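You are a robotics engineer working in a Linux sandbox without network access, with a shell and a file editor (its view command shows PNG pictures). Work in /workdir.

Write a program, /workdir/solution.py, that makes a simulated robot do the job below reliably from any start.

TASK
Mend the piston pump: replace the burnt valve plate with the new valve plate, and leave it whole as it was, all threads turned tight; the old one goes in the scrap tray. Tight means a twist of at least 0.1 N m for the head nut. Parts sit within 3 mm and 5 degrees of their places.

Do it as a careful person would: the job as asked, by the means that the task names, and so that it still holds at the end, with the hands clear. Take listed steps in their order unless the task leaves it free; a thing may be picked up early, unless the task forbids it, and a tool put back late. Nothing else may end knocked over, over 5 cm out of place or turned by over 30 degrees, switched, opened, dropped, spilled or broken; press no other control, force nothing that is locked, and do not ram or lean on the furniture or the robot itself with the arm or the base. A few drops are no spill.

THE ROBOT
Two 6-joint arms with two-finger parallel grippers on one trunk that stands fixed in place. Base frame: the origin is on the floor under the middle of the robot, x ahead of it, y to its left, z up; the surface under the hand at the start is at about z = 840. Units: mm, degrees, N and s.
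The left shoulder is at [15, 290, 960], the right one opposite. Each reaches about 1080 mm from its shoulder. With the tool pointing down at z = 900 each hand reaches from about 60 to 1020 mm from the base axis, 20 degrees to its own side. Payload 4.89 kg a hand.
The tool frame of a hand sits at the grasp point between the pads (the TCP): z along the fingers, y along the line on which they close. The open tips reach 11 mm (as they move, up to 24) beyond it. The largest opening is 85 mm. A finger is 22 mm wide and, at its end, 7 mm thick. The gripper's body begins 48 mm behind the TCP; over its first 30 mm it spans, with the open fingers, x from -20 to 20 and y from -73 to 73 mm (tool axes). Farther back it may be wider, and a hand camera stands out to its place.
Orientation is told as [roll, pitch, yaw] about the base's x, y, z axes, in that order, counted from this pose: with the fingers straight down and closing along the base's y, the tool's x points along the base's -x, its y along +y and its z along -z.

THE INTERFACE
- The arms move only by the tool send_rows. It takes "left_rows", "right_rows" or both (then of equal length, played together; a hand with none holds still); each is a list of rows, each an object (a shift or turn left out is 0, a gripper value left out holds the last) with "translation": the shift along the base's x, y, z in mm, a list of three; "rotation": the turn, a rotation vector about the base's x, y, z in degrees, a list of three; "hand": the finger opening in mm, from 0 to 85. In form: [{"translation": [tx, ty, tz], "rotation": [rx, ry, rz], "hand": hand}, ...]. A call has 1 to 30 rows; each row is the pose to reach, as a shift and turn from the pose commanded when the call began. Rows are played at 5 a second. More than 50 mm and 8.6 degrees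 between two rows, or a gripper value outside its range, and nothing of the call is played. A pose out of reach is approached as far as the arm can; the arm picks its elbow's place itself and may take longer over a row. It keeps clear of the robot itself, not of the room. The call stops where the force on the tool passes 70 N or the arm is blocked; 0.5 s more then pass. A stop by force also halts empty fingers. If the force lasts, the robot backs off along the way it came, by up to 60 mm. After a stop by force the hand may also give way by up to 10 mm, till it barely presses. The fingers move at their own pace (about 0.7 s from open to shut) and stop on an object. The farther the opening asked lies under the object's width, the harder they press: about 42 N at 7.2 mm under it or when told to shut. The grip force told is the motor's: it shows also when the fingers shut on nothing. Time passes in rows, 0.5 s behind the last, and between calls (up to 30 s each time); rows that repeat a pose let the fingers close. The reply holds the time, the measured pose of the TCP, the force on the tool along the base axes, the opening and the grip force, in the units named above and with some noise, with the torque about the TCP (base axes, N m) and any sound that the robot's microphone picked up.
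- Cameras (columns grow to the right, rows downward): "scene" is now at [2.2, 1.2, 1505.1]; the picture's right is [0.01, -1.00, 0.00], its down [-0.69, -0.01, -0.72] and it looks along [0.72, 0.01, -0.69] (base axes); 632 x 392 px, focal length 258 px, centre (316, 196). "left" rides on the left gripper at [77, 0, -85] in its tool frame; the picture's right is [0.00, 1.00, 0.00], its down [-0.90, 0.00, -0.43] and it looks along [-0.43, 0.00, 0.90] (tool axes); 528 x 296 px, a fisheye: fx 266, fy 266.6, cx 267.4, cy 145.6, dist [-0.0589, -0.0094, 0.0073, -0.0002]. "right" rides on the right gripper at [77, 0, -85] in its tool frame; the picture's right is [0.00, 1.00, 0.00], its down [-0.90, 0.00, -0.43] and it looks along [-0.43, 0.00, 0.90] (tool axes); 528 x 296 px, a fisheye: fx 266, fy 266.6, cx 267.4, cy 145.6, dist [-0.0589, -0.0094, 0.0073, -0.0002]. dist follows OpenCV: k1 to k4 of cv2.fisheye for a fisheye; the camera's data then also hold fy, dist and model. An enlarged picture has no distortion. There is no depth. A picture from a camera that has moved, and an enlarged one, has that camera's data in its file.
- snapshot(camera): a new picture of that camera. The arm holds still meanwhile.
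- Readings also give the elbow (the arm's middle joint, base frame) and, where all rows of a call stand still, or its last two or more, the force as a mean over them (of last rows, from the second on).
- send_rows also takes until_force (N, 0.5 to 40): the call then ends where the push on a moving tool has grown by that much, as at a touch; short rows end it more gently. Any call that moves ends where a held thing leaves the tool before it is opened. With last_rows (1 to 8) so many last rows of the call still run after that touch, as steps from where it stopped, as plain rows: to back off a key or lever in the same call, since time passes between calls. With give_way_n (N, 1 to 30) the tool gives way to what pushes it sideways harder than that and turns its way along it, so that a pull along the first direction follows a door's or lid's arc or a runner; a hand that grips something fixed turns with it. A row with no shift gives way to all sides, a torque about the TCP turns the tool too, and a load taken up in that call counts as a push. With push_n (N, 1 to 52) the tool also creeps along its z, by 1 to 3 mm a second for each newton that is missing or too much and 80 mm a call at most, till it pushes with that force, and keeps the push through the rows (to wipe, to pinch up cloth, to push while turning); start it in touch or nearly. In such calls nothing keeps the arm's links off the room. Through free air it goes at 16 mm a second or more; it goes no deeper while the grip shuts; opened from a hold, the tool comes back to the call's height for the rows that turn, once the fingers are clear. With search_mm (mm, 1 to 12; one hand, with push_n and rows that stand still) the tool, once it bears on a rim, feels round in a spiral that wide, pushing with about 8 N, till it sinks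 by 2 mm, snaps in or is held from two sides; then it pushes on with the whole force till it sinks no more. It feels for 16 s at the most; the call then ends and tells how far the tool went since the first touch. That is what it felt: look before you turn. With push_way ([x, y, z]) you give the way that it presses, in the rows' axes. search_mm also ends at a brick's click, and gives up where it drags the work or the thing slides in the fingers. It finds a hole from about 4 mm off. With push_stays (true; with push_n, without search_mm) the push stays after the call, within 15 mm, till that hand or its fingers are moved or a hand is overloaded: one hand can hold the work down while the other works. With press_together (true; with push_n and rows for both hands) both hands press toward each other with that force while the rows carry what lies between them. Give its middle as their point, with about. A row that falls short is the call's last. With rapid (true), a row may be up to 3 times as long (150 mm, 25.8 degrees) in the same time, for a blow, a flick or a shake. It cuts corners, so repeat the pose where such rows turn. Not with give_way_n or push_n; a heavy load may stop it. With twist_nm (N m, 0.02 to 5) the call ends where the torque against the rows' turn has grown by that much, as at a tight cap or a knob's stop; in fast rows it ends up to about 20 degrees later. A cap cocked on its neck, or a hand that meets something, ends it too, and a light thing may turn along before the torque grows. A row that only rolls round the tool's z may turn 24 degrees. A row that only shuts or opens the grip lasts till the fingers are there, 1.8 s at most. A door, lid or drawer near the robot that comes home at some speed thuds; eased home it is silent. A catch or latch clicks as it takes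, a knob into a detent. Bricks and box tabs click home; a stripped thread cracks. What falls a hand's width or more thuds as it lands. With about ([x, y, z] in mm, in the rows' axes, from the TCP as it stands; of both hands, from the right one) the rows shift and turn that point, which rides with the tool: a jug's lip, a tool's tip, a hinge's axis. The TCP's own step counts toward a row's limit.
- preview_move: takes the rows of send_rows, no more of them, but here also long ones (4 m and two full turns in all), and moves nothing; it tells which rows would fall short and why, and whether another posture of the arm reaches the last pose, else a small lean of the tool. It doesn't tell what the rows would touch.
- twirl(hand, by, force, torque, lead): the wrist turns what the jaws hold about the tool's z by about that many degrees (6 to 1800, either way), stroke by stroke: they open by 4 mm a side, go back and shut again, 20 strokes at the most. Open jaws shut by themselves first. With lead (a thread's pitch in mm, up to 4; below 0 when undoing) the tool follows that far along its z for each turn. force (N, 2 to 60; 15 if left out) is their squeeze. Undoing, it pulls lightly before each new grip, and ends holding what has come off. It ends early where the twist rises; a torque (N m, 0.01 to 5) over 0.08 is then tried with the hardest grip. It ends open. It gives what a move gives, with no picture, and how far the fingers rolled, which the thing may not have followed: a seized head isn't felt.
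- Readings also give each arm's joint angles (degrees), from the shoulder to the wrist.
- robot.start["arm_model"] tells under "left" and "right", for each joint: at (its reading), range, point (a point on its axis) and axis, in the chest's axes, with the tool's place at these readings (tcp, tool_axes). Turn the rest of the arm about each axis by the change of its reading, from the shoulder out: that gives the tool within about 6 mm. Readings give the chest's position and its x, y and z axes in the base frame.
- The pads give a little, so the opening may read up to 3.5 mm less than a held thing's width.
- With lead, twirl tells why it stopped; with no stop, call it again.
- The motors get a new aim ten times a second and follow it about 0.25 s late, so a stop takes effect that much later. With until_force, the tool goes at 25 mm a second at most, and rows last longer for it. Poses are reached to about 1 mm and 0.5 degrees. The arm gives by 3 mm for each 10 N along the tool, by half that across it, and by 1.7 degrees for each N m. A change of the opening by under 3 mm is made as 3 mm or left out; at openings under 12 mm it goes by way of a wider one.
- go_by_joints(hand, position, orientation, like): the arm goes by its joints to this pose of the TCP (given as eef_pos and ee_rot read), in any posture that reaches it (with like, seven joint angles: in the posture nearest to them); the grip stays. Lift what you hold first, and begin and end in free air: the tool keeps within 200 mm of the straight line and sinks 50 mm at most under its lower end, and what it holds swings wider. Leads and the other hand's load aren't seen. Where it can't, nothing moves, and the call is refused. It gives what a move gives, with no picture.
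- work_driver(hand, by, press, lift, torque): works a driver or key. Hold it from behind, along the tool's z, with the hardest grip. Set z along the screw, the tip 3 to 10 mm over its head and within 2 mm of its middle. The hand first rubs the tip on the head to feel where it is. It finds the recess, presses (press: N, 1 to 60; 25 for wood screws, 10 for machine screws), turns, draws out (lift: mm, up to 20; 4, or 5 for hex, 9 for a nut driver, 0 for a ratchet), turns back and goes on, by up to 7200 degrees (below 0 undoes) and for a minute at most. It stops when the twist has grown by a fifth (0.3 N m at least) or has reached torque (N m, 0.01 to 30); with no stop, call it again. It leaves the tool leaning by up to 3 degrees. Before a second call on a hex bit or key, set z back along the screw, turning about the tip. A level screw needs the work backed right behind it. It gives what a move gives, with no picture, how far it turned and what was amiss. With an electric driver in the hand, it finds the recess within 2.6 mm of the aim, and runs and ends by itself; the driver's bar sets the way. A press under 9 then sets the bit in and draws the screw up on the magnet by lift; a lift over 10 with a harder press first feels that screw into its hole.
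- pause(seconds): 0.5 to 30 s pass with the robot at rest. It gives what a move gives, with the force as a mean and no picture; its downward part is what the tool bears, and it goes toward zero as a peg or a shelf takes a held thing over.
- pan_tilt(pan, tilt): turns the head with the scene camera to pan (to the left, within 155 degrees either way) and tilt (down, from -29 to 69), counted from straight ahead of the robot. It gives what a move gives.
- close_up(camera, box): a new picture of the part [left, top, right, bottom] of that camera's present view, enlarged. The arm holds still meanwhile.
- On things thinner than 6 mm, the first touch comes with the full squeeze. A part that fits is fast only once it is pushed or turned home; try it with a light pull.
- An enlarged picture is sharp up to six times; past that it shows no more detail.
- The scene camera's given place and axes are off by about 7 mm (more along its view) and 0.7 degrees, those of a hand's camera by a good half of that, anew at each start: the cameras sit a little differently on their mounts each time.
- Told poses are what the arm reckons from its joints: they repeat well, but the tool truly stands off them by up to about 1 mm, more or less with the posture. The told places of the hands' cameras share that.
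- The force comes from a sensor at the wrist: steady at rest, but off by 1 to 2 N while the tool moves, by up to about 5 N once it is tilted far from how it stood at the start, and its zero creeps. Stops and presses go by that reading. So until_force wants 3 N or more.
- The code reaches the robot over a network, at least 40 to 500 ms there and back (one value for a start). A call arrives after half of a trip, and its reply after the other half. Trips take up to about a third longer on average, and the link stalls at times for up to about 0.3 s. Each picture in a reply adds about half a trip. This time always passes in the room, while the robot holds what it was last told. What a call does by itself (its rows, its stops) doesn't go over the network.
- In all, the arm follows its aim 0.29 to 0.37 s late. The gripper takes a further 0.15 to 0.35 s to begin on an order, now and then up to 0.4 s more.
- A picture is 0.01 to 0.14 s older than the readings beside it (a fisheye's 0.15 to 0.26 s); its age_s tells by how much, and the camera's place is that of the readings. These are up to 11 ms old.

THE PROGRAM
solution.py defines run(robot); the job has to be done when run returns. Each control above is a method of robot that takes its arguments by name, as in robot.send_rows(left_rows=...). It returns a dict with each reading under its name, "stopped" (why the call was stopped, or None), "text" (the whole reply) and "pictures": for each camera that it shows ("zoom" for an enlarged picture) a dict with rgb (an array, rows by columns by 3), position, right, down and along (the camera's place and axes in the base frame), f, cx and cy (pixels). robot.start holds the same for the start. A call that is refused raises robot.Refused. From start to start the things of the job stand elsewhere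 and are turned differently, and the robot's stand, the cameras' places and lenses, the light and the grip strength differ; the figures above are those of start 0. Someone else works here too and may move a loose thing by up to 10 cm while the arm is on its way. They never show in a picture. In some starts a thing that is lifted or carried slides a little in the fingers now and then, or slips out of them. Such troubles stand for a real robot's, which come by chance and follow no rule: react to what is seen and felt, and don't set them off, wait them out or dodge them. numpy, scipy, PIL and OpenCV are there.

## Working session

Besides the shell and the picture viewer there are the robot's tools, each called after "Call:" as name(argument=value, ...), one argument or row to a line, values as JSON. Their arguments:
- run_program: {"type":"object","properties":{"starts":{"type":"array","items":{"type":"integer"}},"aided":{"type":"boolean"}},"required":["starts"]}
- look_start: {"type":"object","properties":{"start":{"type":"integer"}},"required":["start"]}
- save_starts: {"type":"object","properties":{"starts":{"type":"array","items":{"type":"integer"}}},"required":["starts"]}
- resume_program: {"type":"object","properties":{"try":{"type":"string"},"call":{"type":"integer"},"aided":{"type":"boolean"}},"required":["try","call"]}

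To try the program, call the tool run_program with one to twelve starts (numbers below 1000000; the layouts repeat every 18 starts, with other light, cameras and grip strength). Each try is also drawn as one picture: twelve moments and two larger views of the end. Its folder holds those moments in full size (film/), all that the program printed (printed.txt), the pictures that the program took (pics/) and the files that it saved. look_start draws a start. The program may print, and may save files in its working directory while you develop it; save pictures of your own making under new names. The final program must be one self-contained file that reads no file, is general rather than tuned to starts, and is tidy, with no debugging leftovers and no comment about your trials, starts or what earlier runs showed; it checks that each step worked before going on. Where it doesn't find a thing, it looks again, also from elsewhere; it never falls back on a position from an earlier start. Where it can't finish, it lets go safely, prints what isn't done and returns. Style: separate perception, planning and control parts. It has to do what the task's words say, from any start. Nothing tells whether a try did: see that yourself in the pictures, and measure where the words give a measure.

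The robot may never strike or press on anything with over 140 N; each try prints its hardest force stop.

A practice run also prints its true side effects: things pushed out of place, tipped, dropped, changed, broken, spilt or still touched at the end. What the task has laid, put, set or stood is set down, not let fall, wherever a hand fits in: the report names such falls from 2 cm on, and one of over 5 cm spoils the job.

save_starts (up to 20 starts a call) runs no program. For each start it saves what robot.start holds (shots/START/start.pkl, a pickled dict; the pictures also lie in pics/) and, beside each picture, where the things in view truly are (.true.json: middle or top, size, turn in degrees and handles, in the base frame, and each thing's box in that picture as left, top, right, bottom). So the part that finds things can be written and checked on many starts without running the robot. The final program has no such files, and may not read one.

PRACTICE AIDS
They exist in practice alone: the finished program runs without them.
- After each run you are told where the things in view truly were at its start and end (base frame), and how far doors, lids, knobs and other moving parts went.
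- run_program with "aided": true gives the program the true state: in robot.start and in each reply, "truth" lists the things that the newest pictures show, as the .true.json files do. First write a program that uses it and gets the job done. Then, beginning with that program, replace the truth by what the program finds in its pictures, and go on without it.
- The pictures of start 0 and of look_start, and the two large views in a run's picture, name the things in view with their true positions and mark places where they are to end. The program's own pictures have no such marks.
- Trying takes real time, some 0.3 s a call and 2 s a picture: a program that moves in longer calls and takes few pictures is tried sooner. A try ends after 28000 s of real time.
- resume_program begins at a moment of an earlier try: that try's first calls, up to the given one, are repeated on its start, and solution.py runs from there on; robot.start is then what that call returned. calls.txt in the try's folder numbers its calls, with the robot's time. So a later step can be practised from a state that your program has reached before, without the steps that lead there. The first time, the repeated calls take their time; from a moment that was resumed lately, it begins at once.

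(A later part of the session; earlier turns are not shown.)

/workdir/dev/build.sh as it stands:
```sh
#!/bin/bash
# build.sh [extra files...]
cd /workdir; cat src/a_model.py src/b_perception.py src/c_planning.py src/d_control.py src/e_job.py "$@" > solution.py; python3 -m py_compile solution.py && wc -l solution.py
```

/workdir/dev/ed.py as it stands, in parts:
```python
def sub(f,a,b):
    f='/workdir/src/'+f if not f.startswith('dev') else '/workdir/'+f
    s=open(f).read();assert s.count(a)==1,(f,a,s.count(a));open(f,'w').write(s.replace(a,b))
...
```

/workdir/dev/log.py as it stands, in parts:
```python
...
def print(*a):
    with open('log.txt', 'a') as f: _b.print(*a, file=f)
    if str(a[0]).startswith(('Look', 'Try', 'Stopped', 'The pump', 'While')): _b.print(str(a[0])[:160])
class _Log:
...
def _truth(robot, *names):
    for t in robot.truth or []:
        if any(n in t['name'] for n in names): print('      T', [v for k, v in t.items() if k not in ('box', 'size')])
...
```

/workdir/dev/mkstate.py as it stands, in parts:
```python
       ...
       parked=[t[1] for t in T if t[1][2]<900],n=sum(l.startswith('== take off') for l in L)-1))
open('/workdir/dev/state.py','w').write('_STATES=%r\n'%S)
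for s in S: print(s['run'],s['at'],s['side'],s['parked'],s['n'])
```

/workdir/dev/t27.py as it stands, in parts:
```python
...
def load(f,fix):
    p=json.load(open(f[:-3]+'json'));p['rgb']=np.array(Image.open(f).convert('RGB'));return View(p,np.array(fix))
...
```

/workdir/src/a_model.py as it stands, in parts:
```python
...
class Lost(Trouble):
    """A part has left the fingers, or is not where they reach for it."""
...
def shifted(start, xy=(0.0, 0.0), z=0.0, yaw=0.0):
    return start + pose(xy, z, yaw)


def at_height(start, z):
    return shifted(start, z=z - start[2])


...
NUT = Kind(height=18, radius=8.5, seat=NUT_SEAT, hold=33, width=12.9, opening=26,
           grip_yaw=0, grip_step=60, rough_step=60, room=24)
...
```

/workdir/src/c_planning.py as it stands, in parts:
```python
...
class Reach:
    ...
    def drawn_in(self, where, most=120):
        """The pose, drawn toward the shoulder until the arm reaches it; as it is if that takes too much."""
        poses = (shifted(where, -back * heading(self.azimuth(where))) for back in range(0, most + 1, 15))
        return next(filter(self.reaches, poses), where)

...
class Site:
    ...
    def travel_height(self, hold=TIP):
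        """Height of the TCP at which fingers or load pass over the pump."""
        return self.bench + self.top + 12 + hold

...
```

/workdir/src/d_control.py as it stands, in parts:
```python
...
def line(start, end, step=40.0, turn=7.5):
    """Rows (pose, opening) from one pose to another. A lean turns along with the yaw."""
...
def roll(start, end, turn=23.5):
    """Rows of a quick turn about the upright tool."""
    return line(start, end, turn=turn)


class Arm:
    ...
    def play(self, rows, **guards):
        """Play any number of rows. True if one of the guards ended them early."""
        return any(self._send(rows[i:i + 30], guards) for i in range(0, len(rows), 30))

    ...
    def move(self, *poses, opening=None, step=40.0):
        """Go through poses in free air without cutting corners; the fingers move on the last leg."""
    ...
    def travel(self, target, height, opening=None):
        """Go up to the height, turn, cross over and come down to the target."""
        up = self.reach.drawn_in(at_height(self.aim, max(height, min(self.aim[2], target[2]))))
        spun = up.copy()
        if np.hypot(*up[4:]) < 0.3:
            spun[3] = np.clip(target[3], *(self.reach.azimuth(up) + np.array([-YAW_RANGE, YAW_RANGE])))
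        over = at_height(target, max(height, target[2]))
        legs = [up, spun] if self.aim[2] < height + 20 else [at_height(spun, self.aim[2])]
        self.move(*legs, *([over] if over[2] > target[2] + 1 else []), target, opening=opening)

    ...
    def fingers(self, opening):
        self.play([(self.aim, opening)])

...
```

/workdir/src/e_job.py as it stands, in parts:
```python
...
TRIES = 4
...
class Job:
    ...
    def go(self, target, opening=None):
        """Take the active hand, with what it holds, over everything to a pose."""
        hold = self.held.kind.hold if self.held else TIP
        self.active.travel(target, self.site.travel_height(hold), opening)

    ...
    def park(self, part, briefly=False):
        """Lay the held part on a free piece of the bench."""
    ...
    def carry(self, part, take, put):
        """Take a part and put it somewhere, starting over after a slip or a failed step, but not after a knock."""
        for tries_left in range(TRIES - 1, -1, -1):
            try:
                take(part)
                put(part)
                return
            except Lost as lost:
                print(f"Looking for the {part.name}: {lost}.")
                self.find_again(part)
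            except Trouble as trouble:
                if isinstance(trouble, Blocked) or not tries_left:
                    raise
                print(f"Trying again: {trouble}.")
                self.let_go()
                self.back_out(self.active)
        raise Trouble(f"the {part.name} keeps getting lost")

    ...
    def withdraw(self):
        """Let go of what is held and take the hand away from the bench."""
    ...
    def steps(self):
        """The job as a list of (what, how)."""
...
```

```bash
cd /workdir; grep -v find_nuts runs/060_start559/log.txt | tail -42 | cut -c1-170; echo; grep -v "find_nuts\|close_up" runs/059_start367/log.txt | grep -A42 FOUND | cut -c1-150
```

```text
25 close_up close_up<measure<search {'camera': 'left', 'box': [223, 92, 303, 172]} real 58
    measure_nut [[292.04, -428.69], 839.3] -> ['K94', [292.66, -428.49, 839.3, 49.59, 0.0, 0.0]] 0.4s
26 387.3 l move<stays_put<search 2 [316.9, -355.8, 1096.7] [0.1, 0.0, -65.9] F [-0.2, -0.9, 0.7] Tz 0.02 w 85.3 0   real 60
27 close_up close_up<measure<stays_put {'camera': 'left', 'box': [189, 91, 269, 171]} real 60
    measure_nut [[293.07, -428.71], 839.3] -> ['K94', [293.58, -428.5, 839.3, 411.09, 0.0, 0.0]] 0.5s
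28 394.9 l move<travel<rest 30 [356.1, 403.5, 1272.6] [0.1, 0.1, 37.3] F [-0.2, -0.8, 1.2] Tz 0.01 w 85.3 0   real 68
29 396.0 l move<travel<rest 2 [360.3, 480.4, 1289.3] [0.1, 0.1, 37.2] F [0.2, -1.0, 1.4] Tz -0.01 w 85.3 0   real 69
30 398.5 r move<travel<go 9 [299.9, -433.9, 1072.6] [0.2, 22.3, -40.4] F [-0.6, -1.0, 0.3] Tz -0.04 w 85.3 0   real 72
31 400.0 r move<pick<bring_near 4 [300.1, -434.9, 935.7] [0.2, 22.6, -40.4] F [0.1, -0.7, -1.0] Tz -0.01 w 85.3 0   real 73
32 close_up close_up<measure<pick {'camera': 'right', 'box': [234, 127, 314, 207]} real 74
    measure_nut [[292.53, -431.9], 839.3] -> ['K94', [292.78, -432.09, 839.3, 413.17, 0.0, 0.0]] 0.4s
33 404.4 r feel<reach_down<pick 15 [300.3, -437.9, 868.0] [0.2, 22.7, -36.9] F [0.3, -1.2, -0.7] Tz -0.02 w 52.5 0   real 78
34 406.5 r fingers<clasp<pick 1 [300.3, -437.9, 868.0] [0.2, 22.7, -36.9] F [0.2, -1.2, -0.7] Tz -0.01 w 18.5 21   real 81
35 408.0 r move<lift<pick 3 [300.2, -437.5, 893.4] [0.2, 22.7, -36.9] F [-0.1, -1.4, -1.2] Tz -0.06 w 0.0 17 stopped in row 3 (right hand): the held thing left the tool; 
Looking for the head nut: stopped in row 3 (right hand): the held thing left the tool; the commanded pose is now the measured one.
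36 409.7 r move<back_out<find_again 5 [300.4, -437.6, 1086.1] [0.2, 22.5, -36.9] F [-0.2, -0.7, -0.5] Tz -0.01 w 0.0 17   real 86
37 412.0 r move<travel<rest 8 [360.6, -480.5, 1290.0] [0.0, 0.2, -37.2] F [0.1, -0.7, -0.1] Tz 0.01 w 0.0 17   real 88
38 418.7 l move<travel<go 30 [271.3, -373.5, 1095.3] [0.3, 0.0, -65.6] F [-1.4, -0.4, 0.4] Tz 0.0 w 85.3 0   real 94
39 snapshot snapshot<search<search_widely {'camera': 'left'} real 95
40 close_up close_up<measure<search {'camera': 'left', 'box': [223, 105, 303, 185]} real 97
    measure_nut [[300.9, -442.68], 839.3] -> ['K94', [301.24, -443.07, 839.3, 394.23, 0.0, 0.0]] 0.5s
41 420.9 l move<stays_put<search 2 [317.1, -353.7, 1095.8] [0.1, -0.1, -65.6] F [-0.7, -1.5, 1.2] Tz 0.02 w 85.3 0   real 99
42 close_up close_up<measure<stays_put {'camera': 'left', 'box': [190, 104, 270, 184]} real 100
    measure_nut [[302.17, -442.62], 839.3] -> ['K94', [302.49, -442.53, 839.3, 392.55, 0.0, 0.0]] 0.5s
43 424.1 l move<travel<go 8 [285.3, -399.8, 1071.5] [0.0, -9.8, -145.8] F [-0.6, -0.9, 1.9] Tz 0.01 w 85.3 0   real 105
44 425.8 l move<pick<bring_near 4 [305.0, -440.9, 935.0] [0.0, -9.9, -145.8] F [0.3, -1.2, 0.8] Tz 0.0 w 85.3 0   real 106
45 close_up close_up<measure<pick {'camera': 'left', 'box': [222, 83, 308, 169]} real 107
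    measure_nut [[303.21, -447.27], 839.3] -> ['K94', [304.23, -446.49, 839.3, 395.52, 0.0, 0.0]] 0.5s
46 430.1 l feel<reach_down<pick 15 [308.1, -444.1, 867.8] [-0.1, -9.9, -144.8] F [-1.0, -0.9, 1.3] Tz 0.03 w 52.5 0   real 112
47 431.8 l fingers<clasp<pick 1 [308.0, -443.8, 868.1] [0.1, -10.1, -144.5] F [-0.5, -1.0, 1.6] Tz -0.01 w 15.6 21   real 114
48 433.1 l move<lift<pick 3 [308.0, -443.9, 893.1] [0.1, -10.1, -144.5] F [-0.2, -1.9, 0.5] Tz -0.05 w 15.6 21   real 117
49 437.4 l move<lift<pick 18 [510.9, -222.7, 1071.1] [0.0, -10.1, -144.5] F [-1.0, -0.7, 0.5] Tz 0.02 w 15.6 21   real 124
50 445.1 l move<travel<go 29 [619.2, -83.4, 1071.6] [0.0, -5.3, 67.5] F [-0.1, -1.7, -0.3] Tz 0.02 w 15.6 20   real 139
51 448.2 l move<lay<park 12 [524.4, -157.5, 903.3] [0.1, -4.8, 67.4] F [0.2, -0.3, -0.2] Tz 0.04 w 15.6 21   real 146
52 451.0 l set_down<lay<park 16 [524.4, -157.5, 869.1] [0.1, -4.9, 67.4] F [-0.5, -0.8, 1.0] Tz 0.02 w 15.6 20 TOUCH  real 150
53 452.9 l release<lay<park 3 [524.4, -157.5, 897.1] [0.1, -4.9, 67.4] F [-1.1, -0.7, 0.2] Tz -0.03 w 38.0 0   real 152
54 455.0 l move<lay<park 7 [524.0, -157.0, 1070.7] [0.1, -4.8, 67.4] F [0.2, -0.5, -0.3] Tz 0.0 w 38.0 0   real 155
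55 458.9 l move<travel<go 25 [520.3, -163.8, 1070.1] [-0.1, 21.4, -40.6] F [-1.1, -1.3, -0.1] Tz -0.08 w 85.3 0   real 159
Trying again: the hand fell short of its pose.
56 460.8 l move<travel<go 13 [509.8, -154.9, 1069.3] [0.1, 24.4, -51.8] F [-1.1, -1.7, -0.6] Tz -0.11 w 85.3 0   real 161
Stopped: the hand fell short of its pose
57 465.7 l move<travel<rest 21 [359.7, 479.4, 1290.5] [-0.4, 0.1, 37.3] F [-0.4, -0.5, 0.5] Tz 0.01 w 85.3 0   real 165

FOUND [632. -21. 841. 418.   0.   0.] 94
      T ['head nut', [395.0, -455.0, 849.0], 75.0, 0, [840.0, 858.0]]
      T ['head nut', [753.0, -134.0, 1015.0], -180.0, 0, [1006.0, 1024.0]]
      T ['head nut', [456.0, -436.0, 849.0], 135.0, 0, [840.0, 858.0]]
      T ['head nut', [629.0, -19.0, 849.0], -43.0, 96, [837.0, 862.0]]
47 502.0 r move<travel<go 18 [626.0, -16.9, 1072.0] [0.0, -14.8, -32.6] F [0.6, 0.4, 0.0] Tz -0.04 w 85.1 0   real 88
48 503.5 r move<pick<bring_near 4 [626.7, -17.7, 937.8] [0.1, -14.8, -32.6] F [0.6, 0.9, 0.6] Tz -0.04 w 85.1 0   real 90
    measure_nut [[630.37, -18.36], 840.9] -> None 0.5s
50 505.7 r move<pick<bring_near 4 [626.6, -17.7, 1072.1] [-0.1, -15.1, -32.5] F [0.7, 0.6, -0.6] Tz -0.06 w 85.1 0   real 93
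51 508.1 r move<travel<go 8 [623.0, -25.1, 1077.4] [0.2, 0.0, 23.8] F [0.5, 0.2, -0.5] Tz 0.0 w 85.1 0   real 95
52 snapshot snapshot<search<pick {'camera': 'right'} real 95
    measure_nut [[694.15, -75.21], 1004.9] -> None 0.6s
    measure_nut [[625.72, -20.09], 840.9] -> None 0.5s
56 511.7 r move<travel<go 6 [631.2, -30.7, 1077.9] [0.2, -0.1, 83.8] F [0.0, 0.5, -0.2] Tz -0.01 w 85.1 0   real 102
57 snapshot snapshot<search<pick {'camera': 'right'} real 102
    measure_nut [[626.31, -23.09], 840.9] -> ['K94', [627.69, -22.36, 840.9, 54.06, 0.0, 0.0]] 0.5s
60 513.9 r move<stays_put<search 2 [581.7, -27.9, 1077.6] [0.1, -0.1, 83.8] F [0.8, -0.5, -0.5] Tz 0.0 w 85.1 0   real 106
    measure_nut [[626.5, -22.52], 840.9] -> ['K94', [626.7, -22.95, 840.9, 245.97, 0.0, 0.0]] 0.5s
62 518.2 r move<travel<go 13 [626.0, -21.3, 1070.7] [-0.1, -4.8, -36.0] F [0.4, 0.6, -0.2] Tz -0.01 w 85.1 0   real 111
63 519.8 r move<pick<bring_near 4 [625.5, -20.8, 937.0] [0.0, -4.8, -36.0] F [0.4, 0.2, 0.0] Tz 0.01 w 85.1 0   real 113
    measure_nut [[629.61, -17.68], 840.9] -> None 0.5s
65 523.6 r feel<reach_down<pick 15 [626.4, -20.8, 889.9] [-0.1, -4.9, -36.0] F [0.0, -0.2, 0.9] Tz 0.0 w 52.4 0 TOUCH  real 117
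66 524.8 r move<pick<bring_near 2 [626.1, -21.3, 936.5] [0.0, -4.9, -36.0] F [0.4, 0.2, -0.1] Tz -0.02 w 52.4 0   real 119
67 526.3 r move<pick<bring_near 4 [626.0, -20.8, 1070.6] [0.0, -4.8, -36.0] F [0.1, 0.3, -0.2] Tz -0.02 w 52.4 0   real 120
68 528.3 r move<travel<go 1 [626.2, -20.8, 1070.6] [0.0, -4.8, -36.0] F [0.3, 0.4, -0.3] Tz -0.03 w 85.1 0   real 122
69 529.9 r move<pick<bring_near 4 [626.3, -21.4, 937.2] [0.0, -5.1, -36.0] F [0.6, 0.1, 0.3] Tz -0.01 w 85.1 0   real 123
    measure_nut [[629.78, -17.53], 840.9] -> None 0.5s
71 532.1 r move<pick<bring_near 4 [625.6, -21.4, 1070.7] [0.0, -5.1, -36.0] F [0.8, 0.8, -0.2] Tz -0.03 w 85.1 0   real 126
72 534.6 r move<travel<go 9 [618.9, -26.6, 1077.8] [-0.1, -0.1, 24.1] F [0.5, -0.1, -0.6] Tz 0.01 w 85.1 0   real 129
73 snapshot snapshot<search<pick {'camera': 'right'} real 129
    measure_nut [[625.82, -19.92], 840.9] -> None 0.5s
76 538.6 r move<travel<go 11 [626.7, -32.6, 1077.5] [0.0, -0.2, 84.0] F [-0.4, 0.1, -0.5] Tz 0.02 w 85.1 0   real 135
77 snapshot snapshot<search<pick {'camera': 'right'} real 136
    measure_nut [[625.91, -23.31], 840.9] -> ['K94', [627.65, -22.36, 840.9, 413.65, 0.0, 0.0]] 0.5s
80 540.7 r move<stays_put<search 2 [577.3, -27.3, 1077.4] [-0.1, -0.2, 84.0] F [0.4, 0.0, -0.7] Tz 0.0 w 85.1 0   real 140
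    measure_nut [[626.15, -22.73], 840.9] -> ['K94', [626.5, -22.99, 840.9, 246.23, 0.0, 0.0]] 0.5s
82 545.0 r move<travel<go 13 [625.7, -20.7, 1070.7] [-0.2, -5.0, -36.5] F [0.0, -0.1, -0.3] Tz 0.0 w 85.1 0   real 146
83 546.6 r move<pick<bring_near 4 [625.5, -21.0, 937.1] [-0.1, -5.0, -36.5] F [1.0, 0.2, 0.4] Tz 0.01 w 85.1 0   real 148
    measure_nut [[629.53, -17.43], 840.9] -> None 0.5s
85 550.4 r feel<reach_down<pick 15 [626.3, -20.5, 889.5] [-0.2, -5.1, -36.5] F [-0.3, -0.4, 0.9] Tz 0.02 w 52.4 0 TOUCH  real 153
86 551.5 r move<pick<bring_near 2 [626.4, -20.4, 937.0] [-0.1, -5.0, -36.5] F [0.2, 0.3, -0.8] Tz -0.01 w 52.4 0   real 154
87 553.1 r move<pick<bring_near 4 [625.6, -21.2, 1070.5] [-0.1, -5.0, -36.5] F [0.3, 0.3, -0.3] Tz -0.03 w 52.4 0   real 156
88 555.1 r move<travel<go 1 [625.7, -21.2, 1070.6] [-0.1, -5.0, -36.0] F [0.4, 0.0, -0.8] Tz -0.01 w 85.1 0   real 157
```

```bash
cd /workdir && grep -n "find_nuts\|measure_nut" runs/058_start553/log.txt | grep "\[\(79[0-9]\|80[0-9]\)\.[0-9]*, 1[67][0-9]" | cut -c1-220; python3 - <<'E'
import pickle
s=pickle.load(open('/workdir/shots/1805/start.pkl','rb'))
m=s['arm_model']['left']
for k,v in m.items(): print(k,v)
E
```

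```text
13:    find_nuts [[836.6, 141.6], 839.7, 400] -> [[799.72, 173.49], [837.71, 211.42], [857.35, 221.85], [920.23, 291.3], [751.87, 312.49], [944.44, 306.37], [940.53, -69.93], [976.21, -49.72], [1037.11, 278.66], [1104.8,
18:    find_nuts [[799.72, 173.49], 851.7, 14] -> [[798.74, 172.74]] 0.0s
19:    measure_nut [[798.74, 172.74], 851.7] -> None 0.5s
32:    find_nuts [[836.6, 141.6], 839.7, 400] -> [[800.81, 176.81], [814.74, 290.66], [822.14, 316.47], [1081.44, 172.54], [911.72, 399.9]] 0.5s
37:    find_nuts [[800.81, 176.81], 851.7, 14] -> [[799.18, 172.92]] 0.0s
38:    measure_nut [[799.18, 172.92], 851.7] -> None 0.5s
79:    find_nuts [[836.6, 141.6], 839.7, 400] -> [[799.47, 175.68], [1076.93, 192.28], [638.05, 417.19], [486.27, 298.96]] 0.5s
81:    find_nuts [[799.47, 175.68], 851.7, 14] -> [[801.73, 172.95]] 0.0s
82:    measure_nut [[801.73, 172.95], 851.7] -> None 0.5s
111:    find_nuts [[836.6, 141.6], 839.7, 400] -> [[799.54, 175.97], [731.48, 369.38], [582.8, 366.5]] 0.5s
115:    find_nuts [[799.54, 175.97], 851.7, 14] -> [[802.34, 172.9]] 0.0s
116:    measure_nut [[802.34, 172.9], 851.7] -> None 0.4s
125:    find_nuts [[688.01, 125.76], 839.7, 300] -> [[803.81, 171.25], [896.65, 242.82]] 0.3s
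130:    find_nuts [[803.81, 171.25], 851.7, 14] -> [[796.68, 170.64]] 0.0s
131:    measure_nut [[796.68, 170.64], 851.7] -> None 0.5s
145:    find_nuts [[688.01, 125.76], 839.7, 300] -> [[805.45, 173.96]] 0.3s
147:    find_nuts [[805.45, 173.96], 851.7, 14] -> [[800.39, 169.33]] 0.0s
148:    measure_nut [[800.39, 169.33], 851.7] -> None 0.5s
184:    find_nuts [[900.14, 124.13], 839.7, 300] -> [[799.62, 172.68], [834.24, 215.11], [851.79, 228.62], [915.31, 295.79], [939.48, 311.82], [979.94, -56.74], [939.96, -70.23], [1042.98, 271.42], [1103.99, 161.39], [74
186:    find_nuts [[799.62, 172.68], 851.7, 14] -> [[798.7, 172.76]] 0.0s
187:    measure_nut [[798.7, 172.76], 851.7] -> ['K94', [798.0, 172.83, 851.7, 111.86, 0.0, 0.0]] 0.5s
190:    find_nuts [[798.0, 172.83], 851.7, 14] -> [] 0.0s
206:    find_nuts [[900.14, 124.13], 839.7, 300] -> [[994.34, 138.51], [800.89, 174.64], [1077.8, 194.25]] 0.3s
210:    find_nuts [[800.89, 174.64], 851.7, 14] -> [[801.65, 172.68]] 0.0s
211:    measure_nut [[801.65, 172.68], 851.7] -> None 0.5s
at [27.83, -5.34, 0.01, 73.21, 68.14, 90.19, 27.54]
range [[-170.0, 170.0], [-95.0, 112.0], [0.0, 0.0], [2.0, 164.0], [-66.0, 273.0], [-170.0, 170.0], [-175.0, 175.0]]
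point [[60.0, 420.0, 0.0], [-4.4, 298.0, 0.0], [-4.4, 298.0, 0.0], [21.7, 432.3, 423.2], [342.8, 262.7, 570.8], [283.6, 150.4, 570.8], [372.6, 103.8, 471.3]]
axis [[0.0, 0.0, -1.0], [0.4669, 0.8843, 0.0], [0.0, 0.0, 0.0], [0.4669, 0.8843, 0.0], [-0.4669, -0.8843, 0.0], [0.8843, -0.4669, 0.0047], [-0.0057, -0.0008, 1.0]]
slides [False, False, False, False, False, False, False]
tcp [373.4, 103.9, 329.2]
tool_axes [[-1.0, 0.0051, -0.0057], [0.0051, 1.0, 0.0008], [0.0057, 0.0008, -1.0]]
```

```bash
cd /workdir && grep -h -A1 "fingers<clasp<pick" runs/055_*/log.txt | grep -o "^[0-9]* .* w [0-9.]* [0-9]*.\{0,30\}" | sed 's/\[.*\] Tz//' | cut -c1-100 | paste - - | cut -c1-150; python3 - <<'E'
import sys;sys.path.insert(0,'/workdir/dev')
from ed import *
sub('d_control.py','''        self.move(*legs, *([over] if''','''        # A leaning hand swings its wrist outward as it turns, so the crossing may have to be drawn in.
        inward = max((self.reach.drawn_in(where) - where for where, _ in line(legs[-1], over)), key=np.linalg.norm)
        if inward.any():
            legs += [legs[-1] + inward, over + inward]
        self.move(*legs, *([over] if''')
E
sed -n 1,200p dev/t14.py | head -50; cat dev/t19.py; cat dev/t24.py
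```

```text
72 191.9 l fingers<clasp<pick 1  0.0 w 16.5 31   real 303	73 193.3 l move<lift<pick 3  0.0 w 16.5 31   real 305
90 242.2 r fingers<clasp<pick 1  -0.03 w 15.7 31   real 364	91 243.5 r move<lift<pick 3  0.0 w 15.7 31   real 366
106 278.6 r fingers<clasp<pick 1  0.01 w 17.9 31   real 410	107 280.1 r move<lift<pick 3  -0.04 w 17.9 30   real 413
118 307.1 r fingers<clasp<pick 1  -0.08 w 14.8 31   real 457	119 308.5 r move<lift<pick 3  -0.13 w 14.8 31   real 459
130 335.8 r fingers<clasp<pick 1  0.02 w 12.9 31   real 493	131 337.2 r move<lift<pick 3  -0.01 w 12.9 31   real 496
161 450.8 r fingers<clasp<pick 1  0.01 w 15.7 30   real 664	162 452.2 r move<lift<pick 3  0.0 w 15.7 31   real 667
174 485.7 r fingers<clasp<pick 1  -0.2 w 14.8 31   real 709	175 487.1 r move<lift<pick 3  -0.2 w 14.8 31   real 711
186 516.3 r fingers<clasp<pick 1  0.01 w 13.2 31   real 742	187 517.6 r move<lift<pick 3  -0.01 w 13.2 30   real 744
57 157.7 r fingers<clasp<pick 1  0.0 w 17.9 27   real 259	58 159.0 r move<lift<pick 3  -0.01 w 17.9 28   real 263
69 188.6 r fingers<clasp<pick 1  -0.06 w 14.8 27   real 321	70 190.0 r move<lift<pick 3  -0.07 w 14.8 28   real 323
81 220.2 r fingers<clasp<pick 1  0.01 w 12.9 28   real 361	82 221.5 r move<lift<pick 3  0.0 w 12.9 28   real 364
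116 339.2 r fingers<clasp<pick 1  0.01 w 12.9 28   real 536	117 340.6 r move<lift<pick 3  0.0 w 12.9 28   real 538
61 166.0 r fingers<clasp<pick 1  0.01 w 15.7 24   real 273	62 167.4 r move<lift<pick 3  0.0 w 15.7 25   real 275
55 158.7 l fingers<clasp<pick 1  0.0 w 15.6 30   real 263	56 160.1 l move<lift<pick 3  -0.01 w 15.6 31   real 265
67 187.0 l fingers<clasp<pick 1  0.04 w 15.0 31   real 307	68 188.5 l move<lift<pick 3  0.04 w 15.0 31   real 309
80 225.4 l fingers<clasp<pick 1  0.01 w 12.9 31   real 355	81 226.8 l move<lift<pick 3  -0.01 w 12.9 31   real 357
57 150.9 l fingers<clasp<pick 1  0.03 w 16.9 21   real 254	58 152.2 l move<lift<pick 3  0.01 w 16.9 21   real 256
68 167.4 l fingers<clasp<pick 1  0.05 w 15.6 21   real 277	69 168.7 l move<lift<pick 3  0.01 w 15.6 22   real 280
80 199.1 l fingers<clasp<pick 1  -0.02 w 13.3 21   real 326	81 200.4 l move<lift<pick 3  0.02 w 13.3 21   real 329
94 232.8 l fingers<clasp<pick 1  0.02 w 12.7 21   real 376	95 234.1 l move<lift<pick 3  0.0 w 12.7 21   real 378
# offline: whole booking on all layouts, with the plate where it is or moved; checks the carrying path
import sys,glob,pickle,json,time;sys.path.insert(0,'dev')
from cam import load
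exec(''.join(open(f'src/{n}.py').read() for n in ('a_model','b_perception','c_planning','d_control','e_job')))
class Rb: start=pickle.load(open('shots/0/start.pkl','rb'))
def _mr(j):
    if not any(map(j.book_places,SPARE_ROOM)): raise Trouble('no room')
Job.make_room=_mr
def setup(s,dxy=(0,0),dyaw=0,pic=None):
    p=load(pic or f'shots/{s}/pics/000_scene.png');v=View(p)
    T={t['name']:t for f in glob.glob(f'shots/{s}/pics/*.true.json') for t in json.load(open(f))['things']}
    C=np.array(T['pad head']['centre'][:2],float);a=wrap(T['pad head']['yaw']-180)
    pl=T.get('valve plate',{'centre':[885,11],'yaw':-58})
    seen=find_pump(v);tr=find_tray(v,seen,300);j=Job(Rb);j.site=Site(C,a,840);j.tray=(tr[0]+C-seen,tr[1])
    j.layout=Layout(v,seen,j.site,j.tray);j.arm=j.arms[0 if C[1]>-50 else 1]
    j.tray=j.layout.tray=(C+turned((-183,75),a),a)
    for A in j.arms: A.fix=np.zeros(7)
    for part,home in zip(j.parts,j.site.studs()+[C]*4): part.home=home;j.note_mounted(part)
    j.new.on_pump=False;j.new.place=pose(np.add(pl['centre'][:2],dxy),842,pl['yaw']+dyaw)
    return j
def vice(j,balls):
    u,v=turned(balls[:,:2]-j.site.xy,-j.site.angle).T
    return (np.linalg.norm(np.maximum([abs(u+460)-85,abs(v-10)-80,balls[:,2]-955],0),axis=0)-balls[:,3]).min()
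def report(j):
    t0=time.time();loc=lambda xy: turned(xy[:2]-j.site.xy,-j.site.angle).round().astype(int).tolist()
    try: j.make_room()
    except Trouble as e: return str(e)
    f,w=j.best_approach(j.new,True);r=f.reach
    for p in (*j.nuts,j.head,j.baffle):
        xy,_=j.free_spot(p,j.ways_to_lay(j.arm,p));p.on_pump=False;p.place=pose(xy,840,0)
    xy,hand=j.free_spot(j.new,j.ways_to_lay(f,j.new,w.grip[3],w.tilt),True)
    P=pose(xy,840,0);w2=way_to(r,j.site,PLATE,P,shifted(hand,xy,840));road=j.layout.low_road(r,PLATE,P,w2)[::-1]
    r0=j.layout.low_road(r,PLATE,j.new.place,w)
    rows=[x for a,b in zip([r0[-1],*road],[*road,w2.grip]) for x,_ in line(a,b)]
    over=max(np.linalg.norm(r.wrist(x)[2]-r.shoulder)-817 for x in rows)
    B=np.vstack([sh(x) for x in rows for sh in (hand_balls,r.balls)])
    return (f.side[0],'yaw',round(w.grip[3]),'tilt',round(w.tilt),'pump',round(w.pump),'->',round(hand[3]),loc(xy),'over',round(over),'vice',round(vice(j,B)),'leaf',round(j.site.leaflet_clearance(B)),'pump',round(cylinder_clearance(B,j.site.xy,62,1015)),[loc(p.place) for p in (j.head,j.baffle,*j.nuts)],round(time.time()-t0))
if __name__=='__main__':
    for s in range(18): print(s,*report(setup(s)),flush=True)
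# offline: booking over many lights
import os;os.environ['OMP_NUM_THREADS']='1';os.environ['OPENBLAS_NUM_THREADS']='1'
exec(open('dev/t14.py').read().split("if __name__")[0])
cv2.setNumThreads(1)
from multiprocessing import Pool
def one(f):
    s=int(f.split('/')[1].split('start')[-1])
    try:
        j=setup(s%18,pic=f)
    except Exception as e: return s,'SETUP',repr(e)
    try: j.make_room()
    except Trouble as e: return s,'FAIL',str(e)
    return s,'ok',j.layout.spare,[int(distance(p.booked[0],j.site.xy)) for p in (j.new,j.head,j.baffle,*j.nuts)]
if __name__=='__main__':
    fs=sys.argv[1:] or sorted(glob.glob('shots/18??/pics/000_scene.png'))
    with Pool(2) as P:
        for r in P.imap(one,fs): print(r[0],r[0]%18,*r[1:],flush=True)
# offline: is there room to lay a tipped nut and to stand it up, with three nuts parked?
import os;os.environ['OMP_NUM_THREADS']='1';os.environ['OPENBLAS_NUM_THREADS']='1'
exec(open('dev/t14.py').read().split("if __name__")[0])
cv2.setNumThreads(1)
from multiprocessing import Pool
def one(f):
    s=int(f.split('/')[1].split('start')[-1]);j=setup(s%18,pic=f);j.make_room();out=[]
    loc=lambda xy: turned(xy[:2]-j.site.xy,-j.site.angle).round().astype(int).tolist()
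    for p in j.nuts[:3]:
        xy,_=j.free_spot(p,j.ways_to_lay(j.arm,p));p.on_pump=False;p.place=pose(xy,840,0)
    n=j.nuts[3];n.on_pump=False;rng=np.random.default_rng(s)
    for k in range(N):
        while True:
            xy=j.site.xy+turned(rng.uniform((-330,-330),(200,140)),j.site.angle)
            if j.layout.chart.sample(j.layout.room,xy[None])[0]>10 or in_square(xy,*j.tray,110) or (turned(xy-j.site.xy,-j.site.angle)[0]>90 and abs(turned(xy-j.site.xy,-j.site.angle)[1])<100): break
        n.kind,n.askew,n.place=LYING_NUT,True,pose(xy,j.layout.level(xy),rng.uniform(-180,180));st='R'
        try:
            arm,way=j.best_approach(n,True);st='L';yaw=way.grip[3]
            spot,hand=j.free_spot(n,j.ways_to_lay(arm,n,yaw,way.tilt),True);st='S'
            n.place,n.askew=pose(spot,840,n.place[3]+hand[3]-yaw),False
            arm,way=j.best_approach(n,False)
            if way is not None:
                st='U';n.kind=NUT;spot,hand=j.free_spot(n,HOLDS(j,arm,n,way),True);st='.'
        except Trouble as e: pass
        out.append(st)
        if st in 'RLS' and V: print(s,st,loc(xy),round(n.place[3]),*((arm.side,round(yaw),way.tilt) if st=='L' else ()))
    return s,s%18,j.arm.side,''.join(out)
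HOLDS=lambda j,arm,n,way: j.ways_to_lay(arm,n,way.grip[3],RIGHTING_TILT)
N=int(sys.argv[1]);V=os.environ.get('V')
if __name__=='__main__':
    with Pool(2) as P:
        for r in P.imap(one,sys.argv[2:]): print(*r,flush=True)
```

```bash
cd /workdir && python3 - <<'E'
import sys;sys.path.insert(0,'/workdir/dev')
from ed import *
sub('e_job.py','''        for tries_left in range(TRIES - 1, -1, -1):
''','''        failures = 0
        for _ in range(2 * TRIES):
''')
sub('e_job.py','''                if isinstance(trouble, Blocked) or not tries_left:
''','''                failures += 1
                if isinstance(trouble, Blocked) or failures == TRIES:
''')
E
python3 dev/t14.py | cut -c1-110
cat > dev/stud.py <<'E'
def run(robot):
    """dev: let each nut slip once, upright, somewhere over the pump or on its way, then go on as the program would"""
    rng=np.random.default_rng(int(abs(robot.start['left_eef_pos'][0])*10))
    robot=_Log(robot);job=Job(robot);park=job.park;done=[]
    def tip(part,briefly=False):
        if briefly or part in done: return park(part,briefly)
        done.append(part);arm,site=job.active,job.site
        d=part.booked[0,:2]-part.home;k=rng.choice([0,0,rng.uniform(5,40),rng.uniform(40,110)])
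        up=at_height(arm.aim,site.travel_height(NUT.hold));arm.move(up)
        job.held=None
        if k:
            w=shifted(up,k*d/np.linalg.norm(d),yaw=-150);job.held=part;job.go(w);job.held=None;arm.fingers(17)
        else:
            rows=roll(arm.aim,shifted(arm.aim,yaw=-150));arm.play([(rows[0][0],17),*rows[1:]])
        print('DROP',round(k),np.round(arm.aim))
        raise Lost('dev drop %d'%k)
    job.park=tip
    try:
        for what,how in job.steps()[:8]:
            print('==',what);how();_truth(robot,'nut')
        print('The pump test is done')
    except (Trouble,robot.Refused) as e: print('Stopped: %s'%e)
    job.withdraw()
E
dev/build.sh dev/log.py dev/stud.py
```

```text
0 l yaw -44 tilt 25 pump 45 -> 46 [-200, -195] over -11 vice 126 leaf -30 pump 61 [[-370, -190], [-170, -65], 
1 l yaw -42 tilt 5 pump 31 -> 3 [-195, -195] over -25 vice 117 leaf -23 pump 63 [[-355, -165], [-160, -60], [-
2 l yaw -62 tilt 32 pump 19 -> -107 [-210, -200] over -56 vice 86 leaf -30 pump 42 [[-365, -170], [95, 130], [
3 l yaw -28 tilt 25 pump 34 -> -73 [-140, -195] over -21 vice 87 leaf -32 pump 52 [[-300, -180], [-270, -325],
4 l yaw -44 tilt 18 pump 42 -> -134 [-165, -200] over -18 vice 174 leaf -67 pump 20 [[-325, -180], [-180, -65]
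5 l yaw -82 tilt 30 pump 31 -> 53 [-245, -195] over -7 vice 117 leaf -19 pump 60 [[-405, -185], [-190, -60], [
6 l yaw -71 tilt 22 pump 50 -> 64 [-265, -195] over -11 vice 115 leaf -8 pump 62 [[-350, -410], [-210, -65], [
7 l yaw -30 tilt 15 pump 39 -> 15 [-165, -215] over -12 vice 111 leaf -44 pump 63 [[-320, -175], [-140, -60], 
8 l yaw -63 tilt 2 pump 32 -> -63 [-255, -195] over -18 vice 67 leaf 18 pump 25 [[-415, -180], [-195, -60], [-
9 l yaw -21 tilt 22 pump 38 -> 24 [-190, -210] over -25 vice 101 leaf -32 pump 62 [[-395, -175], [-150, -60], 
10 l yaw -58 tilt 15 pump 16 -> -103 [-150, -190] over -22 vice 140 leaf -51 pump 24 [[-310, -170], [-140, -60
11 l yaw -44 tilt 40 pump 32 -> 46 [-235, -205] over -58 vice 118 leaf 4 pump 49 [[-410, -160], [-180, -60], [
12 l yaw -62 tilt 40 pump 119 -> -152 [-255, -190] over -18 vice 122 leaf -20 pump 42 [[-270, -350], [-190, -5
13 l yaw 14 tilt 10 pump 151 -> 59 [-205, -205] over -16 vice 131 leaf -17 pump 63 [[191, 92], [-177, -71], [-
14 l yaw -41 tilt 8 pump 33 -> 49 [-210, -200] over -24 vice 129 leaf -26 pump 63 [[-370, -170], [-185, -65], 
15 l yaw -44 tilt 22 pump 35 -> 46 [-185, -195] over -10 vice 125 leaf -29 pump 62 [[-340, -175], [-155, -60],
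16 l yaw -57 tilt 20 pump 67 -> 33 [-135, -200] over -7 vice 122 leaf -66 pump 62 [[-295, -190], [-215, -55], 
17 l yaw -38 tilt 18 pump 49 -> 52 [-245, -200] over -33 vice 117 leaf -4 pump 63 [[-400, -170], [95, 130], [-
1712 solution.py
```

Call:
run_program(
  starts=[365,366,552,553,554,559],
  aided=true,
)

```text
start 365: the program ran to its end; ended at 562 s after 196 calls; force stops 0; side effects: none; picture: runs/061_start365/film.png
truly, at the start (base frame, mm): valve plate middle [903.0, -64.0, 857.0], turned -22.0 degrees; pad head middle [725.0, -100.0, 1000.0], turned 180.0 degrees; head nut middle [697.0, -134.0, 1015.0], turned 180.0 degrees; head nut middle [753.0, -134.0, 1015.0], turned 180.0 degrees; head nut middle [759.0, -72.0, 1015.0], turned 180.0 degrees; head nut middle [691.0, -72.0, 1015.0], turned 180.0 degrees; burnt valve plate middle [725.0, -100.0, 983.0], turned 180.0 degrees; scrap top [542.0, -25.0, 846.0], turned 180.0 degrees; vice jaw middle [260.0, -90.0, 910.0], slid to 0.0 (shut 0.0, open 80.0)
truly, at the end (base frame, mm): valve plate middle [903.0, -64.0, 857.0], turned -22.0 degrees; pad head middle [725.0, -100.0, 1000.0], turned -180.0 degrees; head nut middle [446.0, -210.0, 849.0], turned 135.0 degrees; head nut middle [380.0, -330.0, 849.0], turned 135.0 degrees; head nut middle [480.0, -400.0, 849.0], turned -45.0 degrees; head nut middle [376.0, -269.0, 849.0], turned 135.0 degrees; burnt valve plate middle [725.0, -100.0, 983.0], turned -180.0 degrees; scrap top [542.0, -25.0, 846.0], turned 180.0 degrees
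truly, parts that move: vice jaw slides from 0 (shut) to 80 (open) mm: 0 at the start, 0 to 0 on the way, 0 at the end; spare ring pliers grip turns from 0 (shut) to 9 (open) degrees: -0 at the start, -0 to -0 on the way, -0 at the end; vice screw bar turns from 0 (shut) to 200 (open) degrees: 0 at the start, 0 to 0 on the way, 0 at the end
Looking for the head nut: dev drop 18.
Looking for the head nut: dev drop 0.
Looking for the head nut: dev drop 0.
Looking for the head nut: dev drop 0.
The pump test is done

start 366: the program ran to its end; ended at 1164 s after 447 calls; force stops 0; side effects: none; picture: runs/061_start366/film.png
truly, at the start (base frame, mm): valve plate middle [911.0, -34.0, 857.0], turned -131.0 degrees; pad head middle [725.0, -100.0, 1000.0], turned 180.0 degrees; head nut middle [697.0, -134.0, 1015.0], turned -180.0 degrees; head nut middle [753.0, -134.0, 1015.0], turned -180.0 degrees; head nut middle [759.0, -72.0, 1015.0], turned -180.0 degrees; head nut middle [691.0, -72.0, 1015.0], turned -180.0 degrees; burnt valve plate middle [725.0, -100.0, 983.0], turned -180.0 degrees; scrap top [542.0, -25.0, 846.0], turned 180.0 degrees; vice jaw middle [260.0, -90.0, 910.0], slid to 0.0 (shut 0.0, open 80.0); vice screw bar middle [185.0, -90.0, 886.0], turned to 0.0 degrees (shut 0.0, open 200.0)
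truly, at the end (base frame, mm): valve plate middle [911.0, -34.0, 857.0], turned -131.0 degrees; pad head middle [725.0, -100.0, 1000.0], turned -180.0 degrees; head nut middle [485.0, -404.0, 849.0], turned 76.0 degrees; head nut middle [375.0, -340.0, 849.0], turned -125.0 degrees; head nut middle [361.0, -405.0, 849.0], turned -121.0 degrees; head nut middle [365.0, -275.0, 849.0], turned -44.0 degrees; burnt valve plate middle [725.0, -100.0, 983.0], turned 180.0 degrees; scrap top [543.0, -15.0, 846.0], turned -176.0 degrees
truly, parts that move: vice jaw slides from 0 (shut) to 80 (open) mm: 0 at the start, 0 to 0 on the way, 0 at the end; vice screw bar turns from 0 (shut) to 200 (open) degrees: 0 at the start, 0 to 0 on the way, 0 at the end; spare ring pliers grip turns from 0 (shut) to 9 (open) degrees: -0 at the start, -0 to -0 on the way, -0 at the end
Looking for the head nut: dev drop 0.
Looking for the head nut: dev drop 14.
Looking for the head nut: stopped in row 8 (right hand): the held thing left the tool; the commanded pose is now the measured one.
Trying again: the head nut could not be picked up.
Trying again: the head nut could not be picked up.
Trying again: the head nut could not be picked up.
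Looking for the head nut: stopped in row 13 (right hand): the held thing left the tool; the commanded pose is now the measured one.
Looking for the head nut: dev drop 67.
Looking for the head nut: dev drop 0.
The pump test is done

start 552: the program ran to its end; ended at 906 s after 447 calls; force stops 0; side effects: none; picture: runs/061_start552/film.png
truly, at the start (base frame, mm): valve plate middle [985.0, -28.0, 857.0], turned -62.0 degrees; pad head middle [725.0, -100.0, 1000.0], turned 180.0 degrees; head nut middle [697.0, -134.0, 1015.0], turned 180.0 degrees; head nut middle [753.0, -134.0, 1015.0], turned 180.0 degrees; head nut middle [759.0, -72.0, 1015.0], turned 180.0 degrees; head nut middle [691.0, -72.0, 1015.0], turned 180.0 degrees; burnt valve plate middle [725.0, -100.0, 983.0], turned 180.0 degrees; scrap top [542.0, -25.0, 846.0], turned 180.0 degrees; vice jaw middle [260.0, -90.0, 910.0], slid to 0.0 (shut 0.0, open 80.0)
truly, at the end (base frame, mm): valve plate middle [985.0, -28.0, 857.0], turned -62.0 degrees; pad head middle [725.0, -100.0, 1000.0], turned 180.0 degrees; head nut middle [503.0, -371.0, 849.0], turned 15.0 degrees; head nut middle [753.0, -134.0, 1015.0], turned 180.0 degrees; head nut middle [641.0, -230.0, 849.0], turned -122.0 degrees; head nut middle [643.0, -124.0, 849.0], turned -20.0 degrees; burnt valve plate middle [725.0, -100.0, 983.0], turned 180.0 degrees; scrap top [542.0, -25.0, 846.0], turned 180.0 degrees
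truly, parts that move: vice jaw slides from 0 (shut) to 80 (open) mm: 0 at the start, 0 to 0 on the way, 0 at the end; spare ring pliers grip turns from 0 (shut) to 9 (open) degrees: -0 at the start, -0 to -0 on the way, -0 at the end; vice screw bar turns from 0 (shut) to 200 (open) degrees: 0 at the start, 0 to 0 on the way, 0 at the end
Looking for the head nut: dev drop 0.
Looking for the head nut: dev drop 33.
Looking for the head nut: stopped in row 14 (right hand): the held thing left the tool; the commanded pose is now the measured one.
Looking for the head nut: dev drop 24.
Trying again: the head nut could not be picked up.
Trying again: the head nut could not be picked up.
Trying again: the head nut could not be picked up.
Stopped: the head nut could not be picked up

start 553: the program ran to its end; ended at 378 s after 249 calls; force stops 0; side effects: none; picture: runs/061_start553/film.png
truly, at the start (base frame, mm): valve plate middle [989.0, 527.0, 857.0], turned -106.0 degrees; pad head middle [795.0, 230.0, 1000.0], turned -135.0 degrees; head nut middle [799.0, 186.0, 1015.0], turned -135.0 degrees; head nut middle [839.0, 226.0, 1015.0], turned -135.0 degrees; head nut middle [799.0, 274.0, 1015.0], turned -135.0 degrees; head nut middle [752.0, 226.0, 1015.0], turned -135.0 degrees; burnt valve plate middle [795.0, 230.0, 983.0], turned -135.0 degrees; scrap top [613.0, 154.0, 846.0], turned -135.0 degrees; vice jaw middle [459.0, -92.0, 910.0], slid to 0.0 (shut 0.0, open 80.0); vice screw bar middle [407.0, -145.0, 886.0], turned to 0.0 degrees (shut 0.0, open 200.0)
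truly, at the end (base frame, mm): valve plate middle [989.0, 527.0, 857.0], turned -106.0 degrees; pad head middle [795.0, 230.0, 1000.0], turned -135.0 degrees; head nut middle [799.0, 186.0, 1015.0], turned -135.0 degrees; head nut middle [778.0, 166.0, 861.0], turned -56.0 degrees; head nut middle [752.0, 226.0, 1015.0], turned -135.0 degrees; burnt valve plate middle [795.0, 230.0, 983.0], turned -135.0 degrees; scrap top [613.0, 154.0, 846.0], turned -135.0 degrees
truly, parts that move: vice jaw slides from 0 (shut) to 80 (open) mm: 0 at the start, 0 to 0 on the way, 0 at the end; vice screw bar turns from 0 (shut) to 200 (open) degrees: 0 at the start, 0 to 0 on the way, 0 at the end; spare ring pliers grip turns from 0 (shut) to 9 (open) degrees: -0 at the start, -0 to -0 on the way, -0 at the end
Looking for the head nut: dev drop 108.
Trying again: the head nut could not be picked up.
Trying again: the head nut could not be picked up.
Trying again: the head nut could not be picked up.
Stopped: the head nut could not be picked up

start 554: the program ran to its end; ended at 340 s after 210 calls; force stops 0; side effects: none; picture: runs/061_start554/film.png
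truly, at the start (base frame, mm): valve plate middle [888.0, 60.0, 857.0], turned -161.0 degrees; pad head middle [725.0, 0.0, 1000.0], turned 180.0 degrees; head nut middle [697.0, -34.0, 1015.0], turned 180.0 degrees; head nut middle [753.0, -34.0, 1015.0], turned 180.0 degrees; head nut middle [759.0, 28.0, 1015.0], turned 180.0 degrees; head nut middle [691.0, 28.0, 1015.0], turned 180.0 degrees; burnt valve plate middle [725.0, 0.0, 983.0], turned 180.0 degrees; scrap top [542.0, 75.0, 846.0], turned 180.0 degrees; vice jaw middle [260.0, 10.0, 910.0], slid to 0.0 (shut 0.0, open 80.0); vice screw bar middle [185.0, 10.0, 886.0], turned to 0.0 degrees (shut 0.0, open 200.0)
truly, at the end (base frame, mm): valve plate middle [888.0, 60.0, 857.0], turned -161.0 degrees; pad head middle [725.0, 0.0, 1000.0], turned 180.0 degrees; head nut middle [697.0, -34.0, 1015.0], turned 180.0 degrees; head nut middle [753.0, -34.0, 1015.0], turned 180.0 degrees; head nut middle [759.0, 28.0, 1022.0], turned -12.0 degrees; head nut middle [691.0, 28.0, 1015.0], turned 180.0 degrees; burnt valve plate middle [725.0, 0.0, 983.0], turned 180.0 degrees; scrap top [542.0, 75.0, 846.0], turned 180.0 degrees; left carton flap middle [613.0, -775.0, 1081.0], turned to 100.0 degrees (shut 0.0, open 190.0)
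truly, parts that move: vice jaw slides from 0 (shut) to 80 (open) mm: 0 at the start, 0 to 0 on the way, 0 at the end; vice screw bar turns from 0 (shut) to 200 (open) degrees: 0 at the start, 0 to 0 on the way, 0 at the end; left carton flap turns from 0 (shut) to 190 (open) degrees: 100 at the start, 100 to 100 on the way, 100 at the end; spare ring pliers grip turns from 0 (shut) to 9 (open) degrees: -0 at the start, -0 to -0 on the way, -0 at the end
Looking for the head nut: dev drop 0.
Looking for the head nut: stopped in row 3 (left hand): the held thing left the tool; the commanded pose is now the measured one.
Trying again: the hand fell short of its pose.
Stopped: stopped in row 2 (left hand): the held thing left the tool; the commanded pose is now the measured one

start 559: the program ran to its end; ended at 798 s after 291 calls; force stops 0; side effects: none; picture: runs/061_start559/film.png
truly, at the start (base frame, mm): valve plate middle [892.0, 67.0, 857.0], turned 78.0 degrees; pad head middle [725.0, 0.0, 1000.0], turned 180.0 degrees; head nut middle [697.0, -34.0, 1015.0], turned 180.0 degrees; head nut middle [753.0, -34.0, 1015.0], turned 180.0 degrees; head nut middle [759.0, 28.0, 1015.0], turned 180.0 degrees; head nut middle [691.0, 28.0, 1015.0], turned 180.0 degrees; burnt valve plate middle [725.0, 0.0, 983.0], turned 180.0 degrees; scrap top [542.0, 75.0, 846.0], turned 180.0 degrees; vice jaw middle [260.0, 10.0, 910.0], slid to 0.0 (shut 0.0, open 80.0)
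truly, at the end (base frame, mm): valve plate middle [892.0, 67.0, 857.0], turned 78.0 degrees; pad head middle [725.0, 0.0, 1000.0], turned 180.0 degrees; head nut middle [445.0, -340.0, 849.0], turned -83.0 degrees; head nut middle [455.0, -275.0, 849.0], turned -82.0 degrees; head nut middle [386.0, -366.0, 849.0], turned -144.0 degrees; head nut middle [396.0, -300.0, 849.0], turned -83.0 degrees; burnt valve plate middle [725.0, 0.0, 983.0], turned 180.0 degrees; scrap top [542.0, 75.0, 846.0], turned 180.0 degrees; left carton flap middle [613.0, -775.0, 1081.0], turned to 100.0 degrees (shut 0.0, open 190.0)
truly, parts that move: vice jaw slides from 0 (shut) to 80 (open) mm: 0 at the start, 0 to 0 on the way, 0 at the end; left carton flap turns from 0 (shut) to 190 (open) degrees: 100 at the start, 100 to 100 on the way, 100 at the end; spare ring pliers grip turns from 0 (shut) to 9 (open) degrees: -0 at the start, -0 to -0 on the way, -0 at the end; vice screw bar turns from 0 (shut) to 200 (open) degrees: 0 at the start, 0 to 0 on the way, 0 at the end
Looking for the head nut: dev drop 0.
Looking for the head nut: dev drop 66.
Looking for the head nut: stopped in row 2 (left hand): the held thing left the tool; the commanded pose is now the measured one.
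Trying again: the head nut could not be picked up.
Looking for the head nut: stopped in row 6 (left hand): the held thing left the tool; the commanded pose is now the measured one.
Looking for the head nut: dev drop 0.
Looking for the head nut: dev drop 0.
The pump test is done
```

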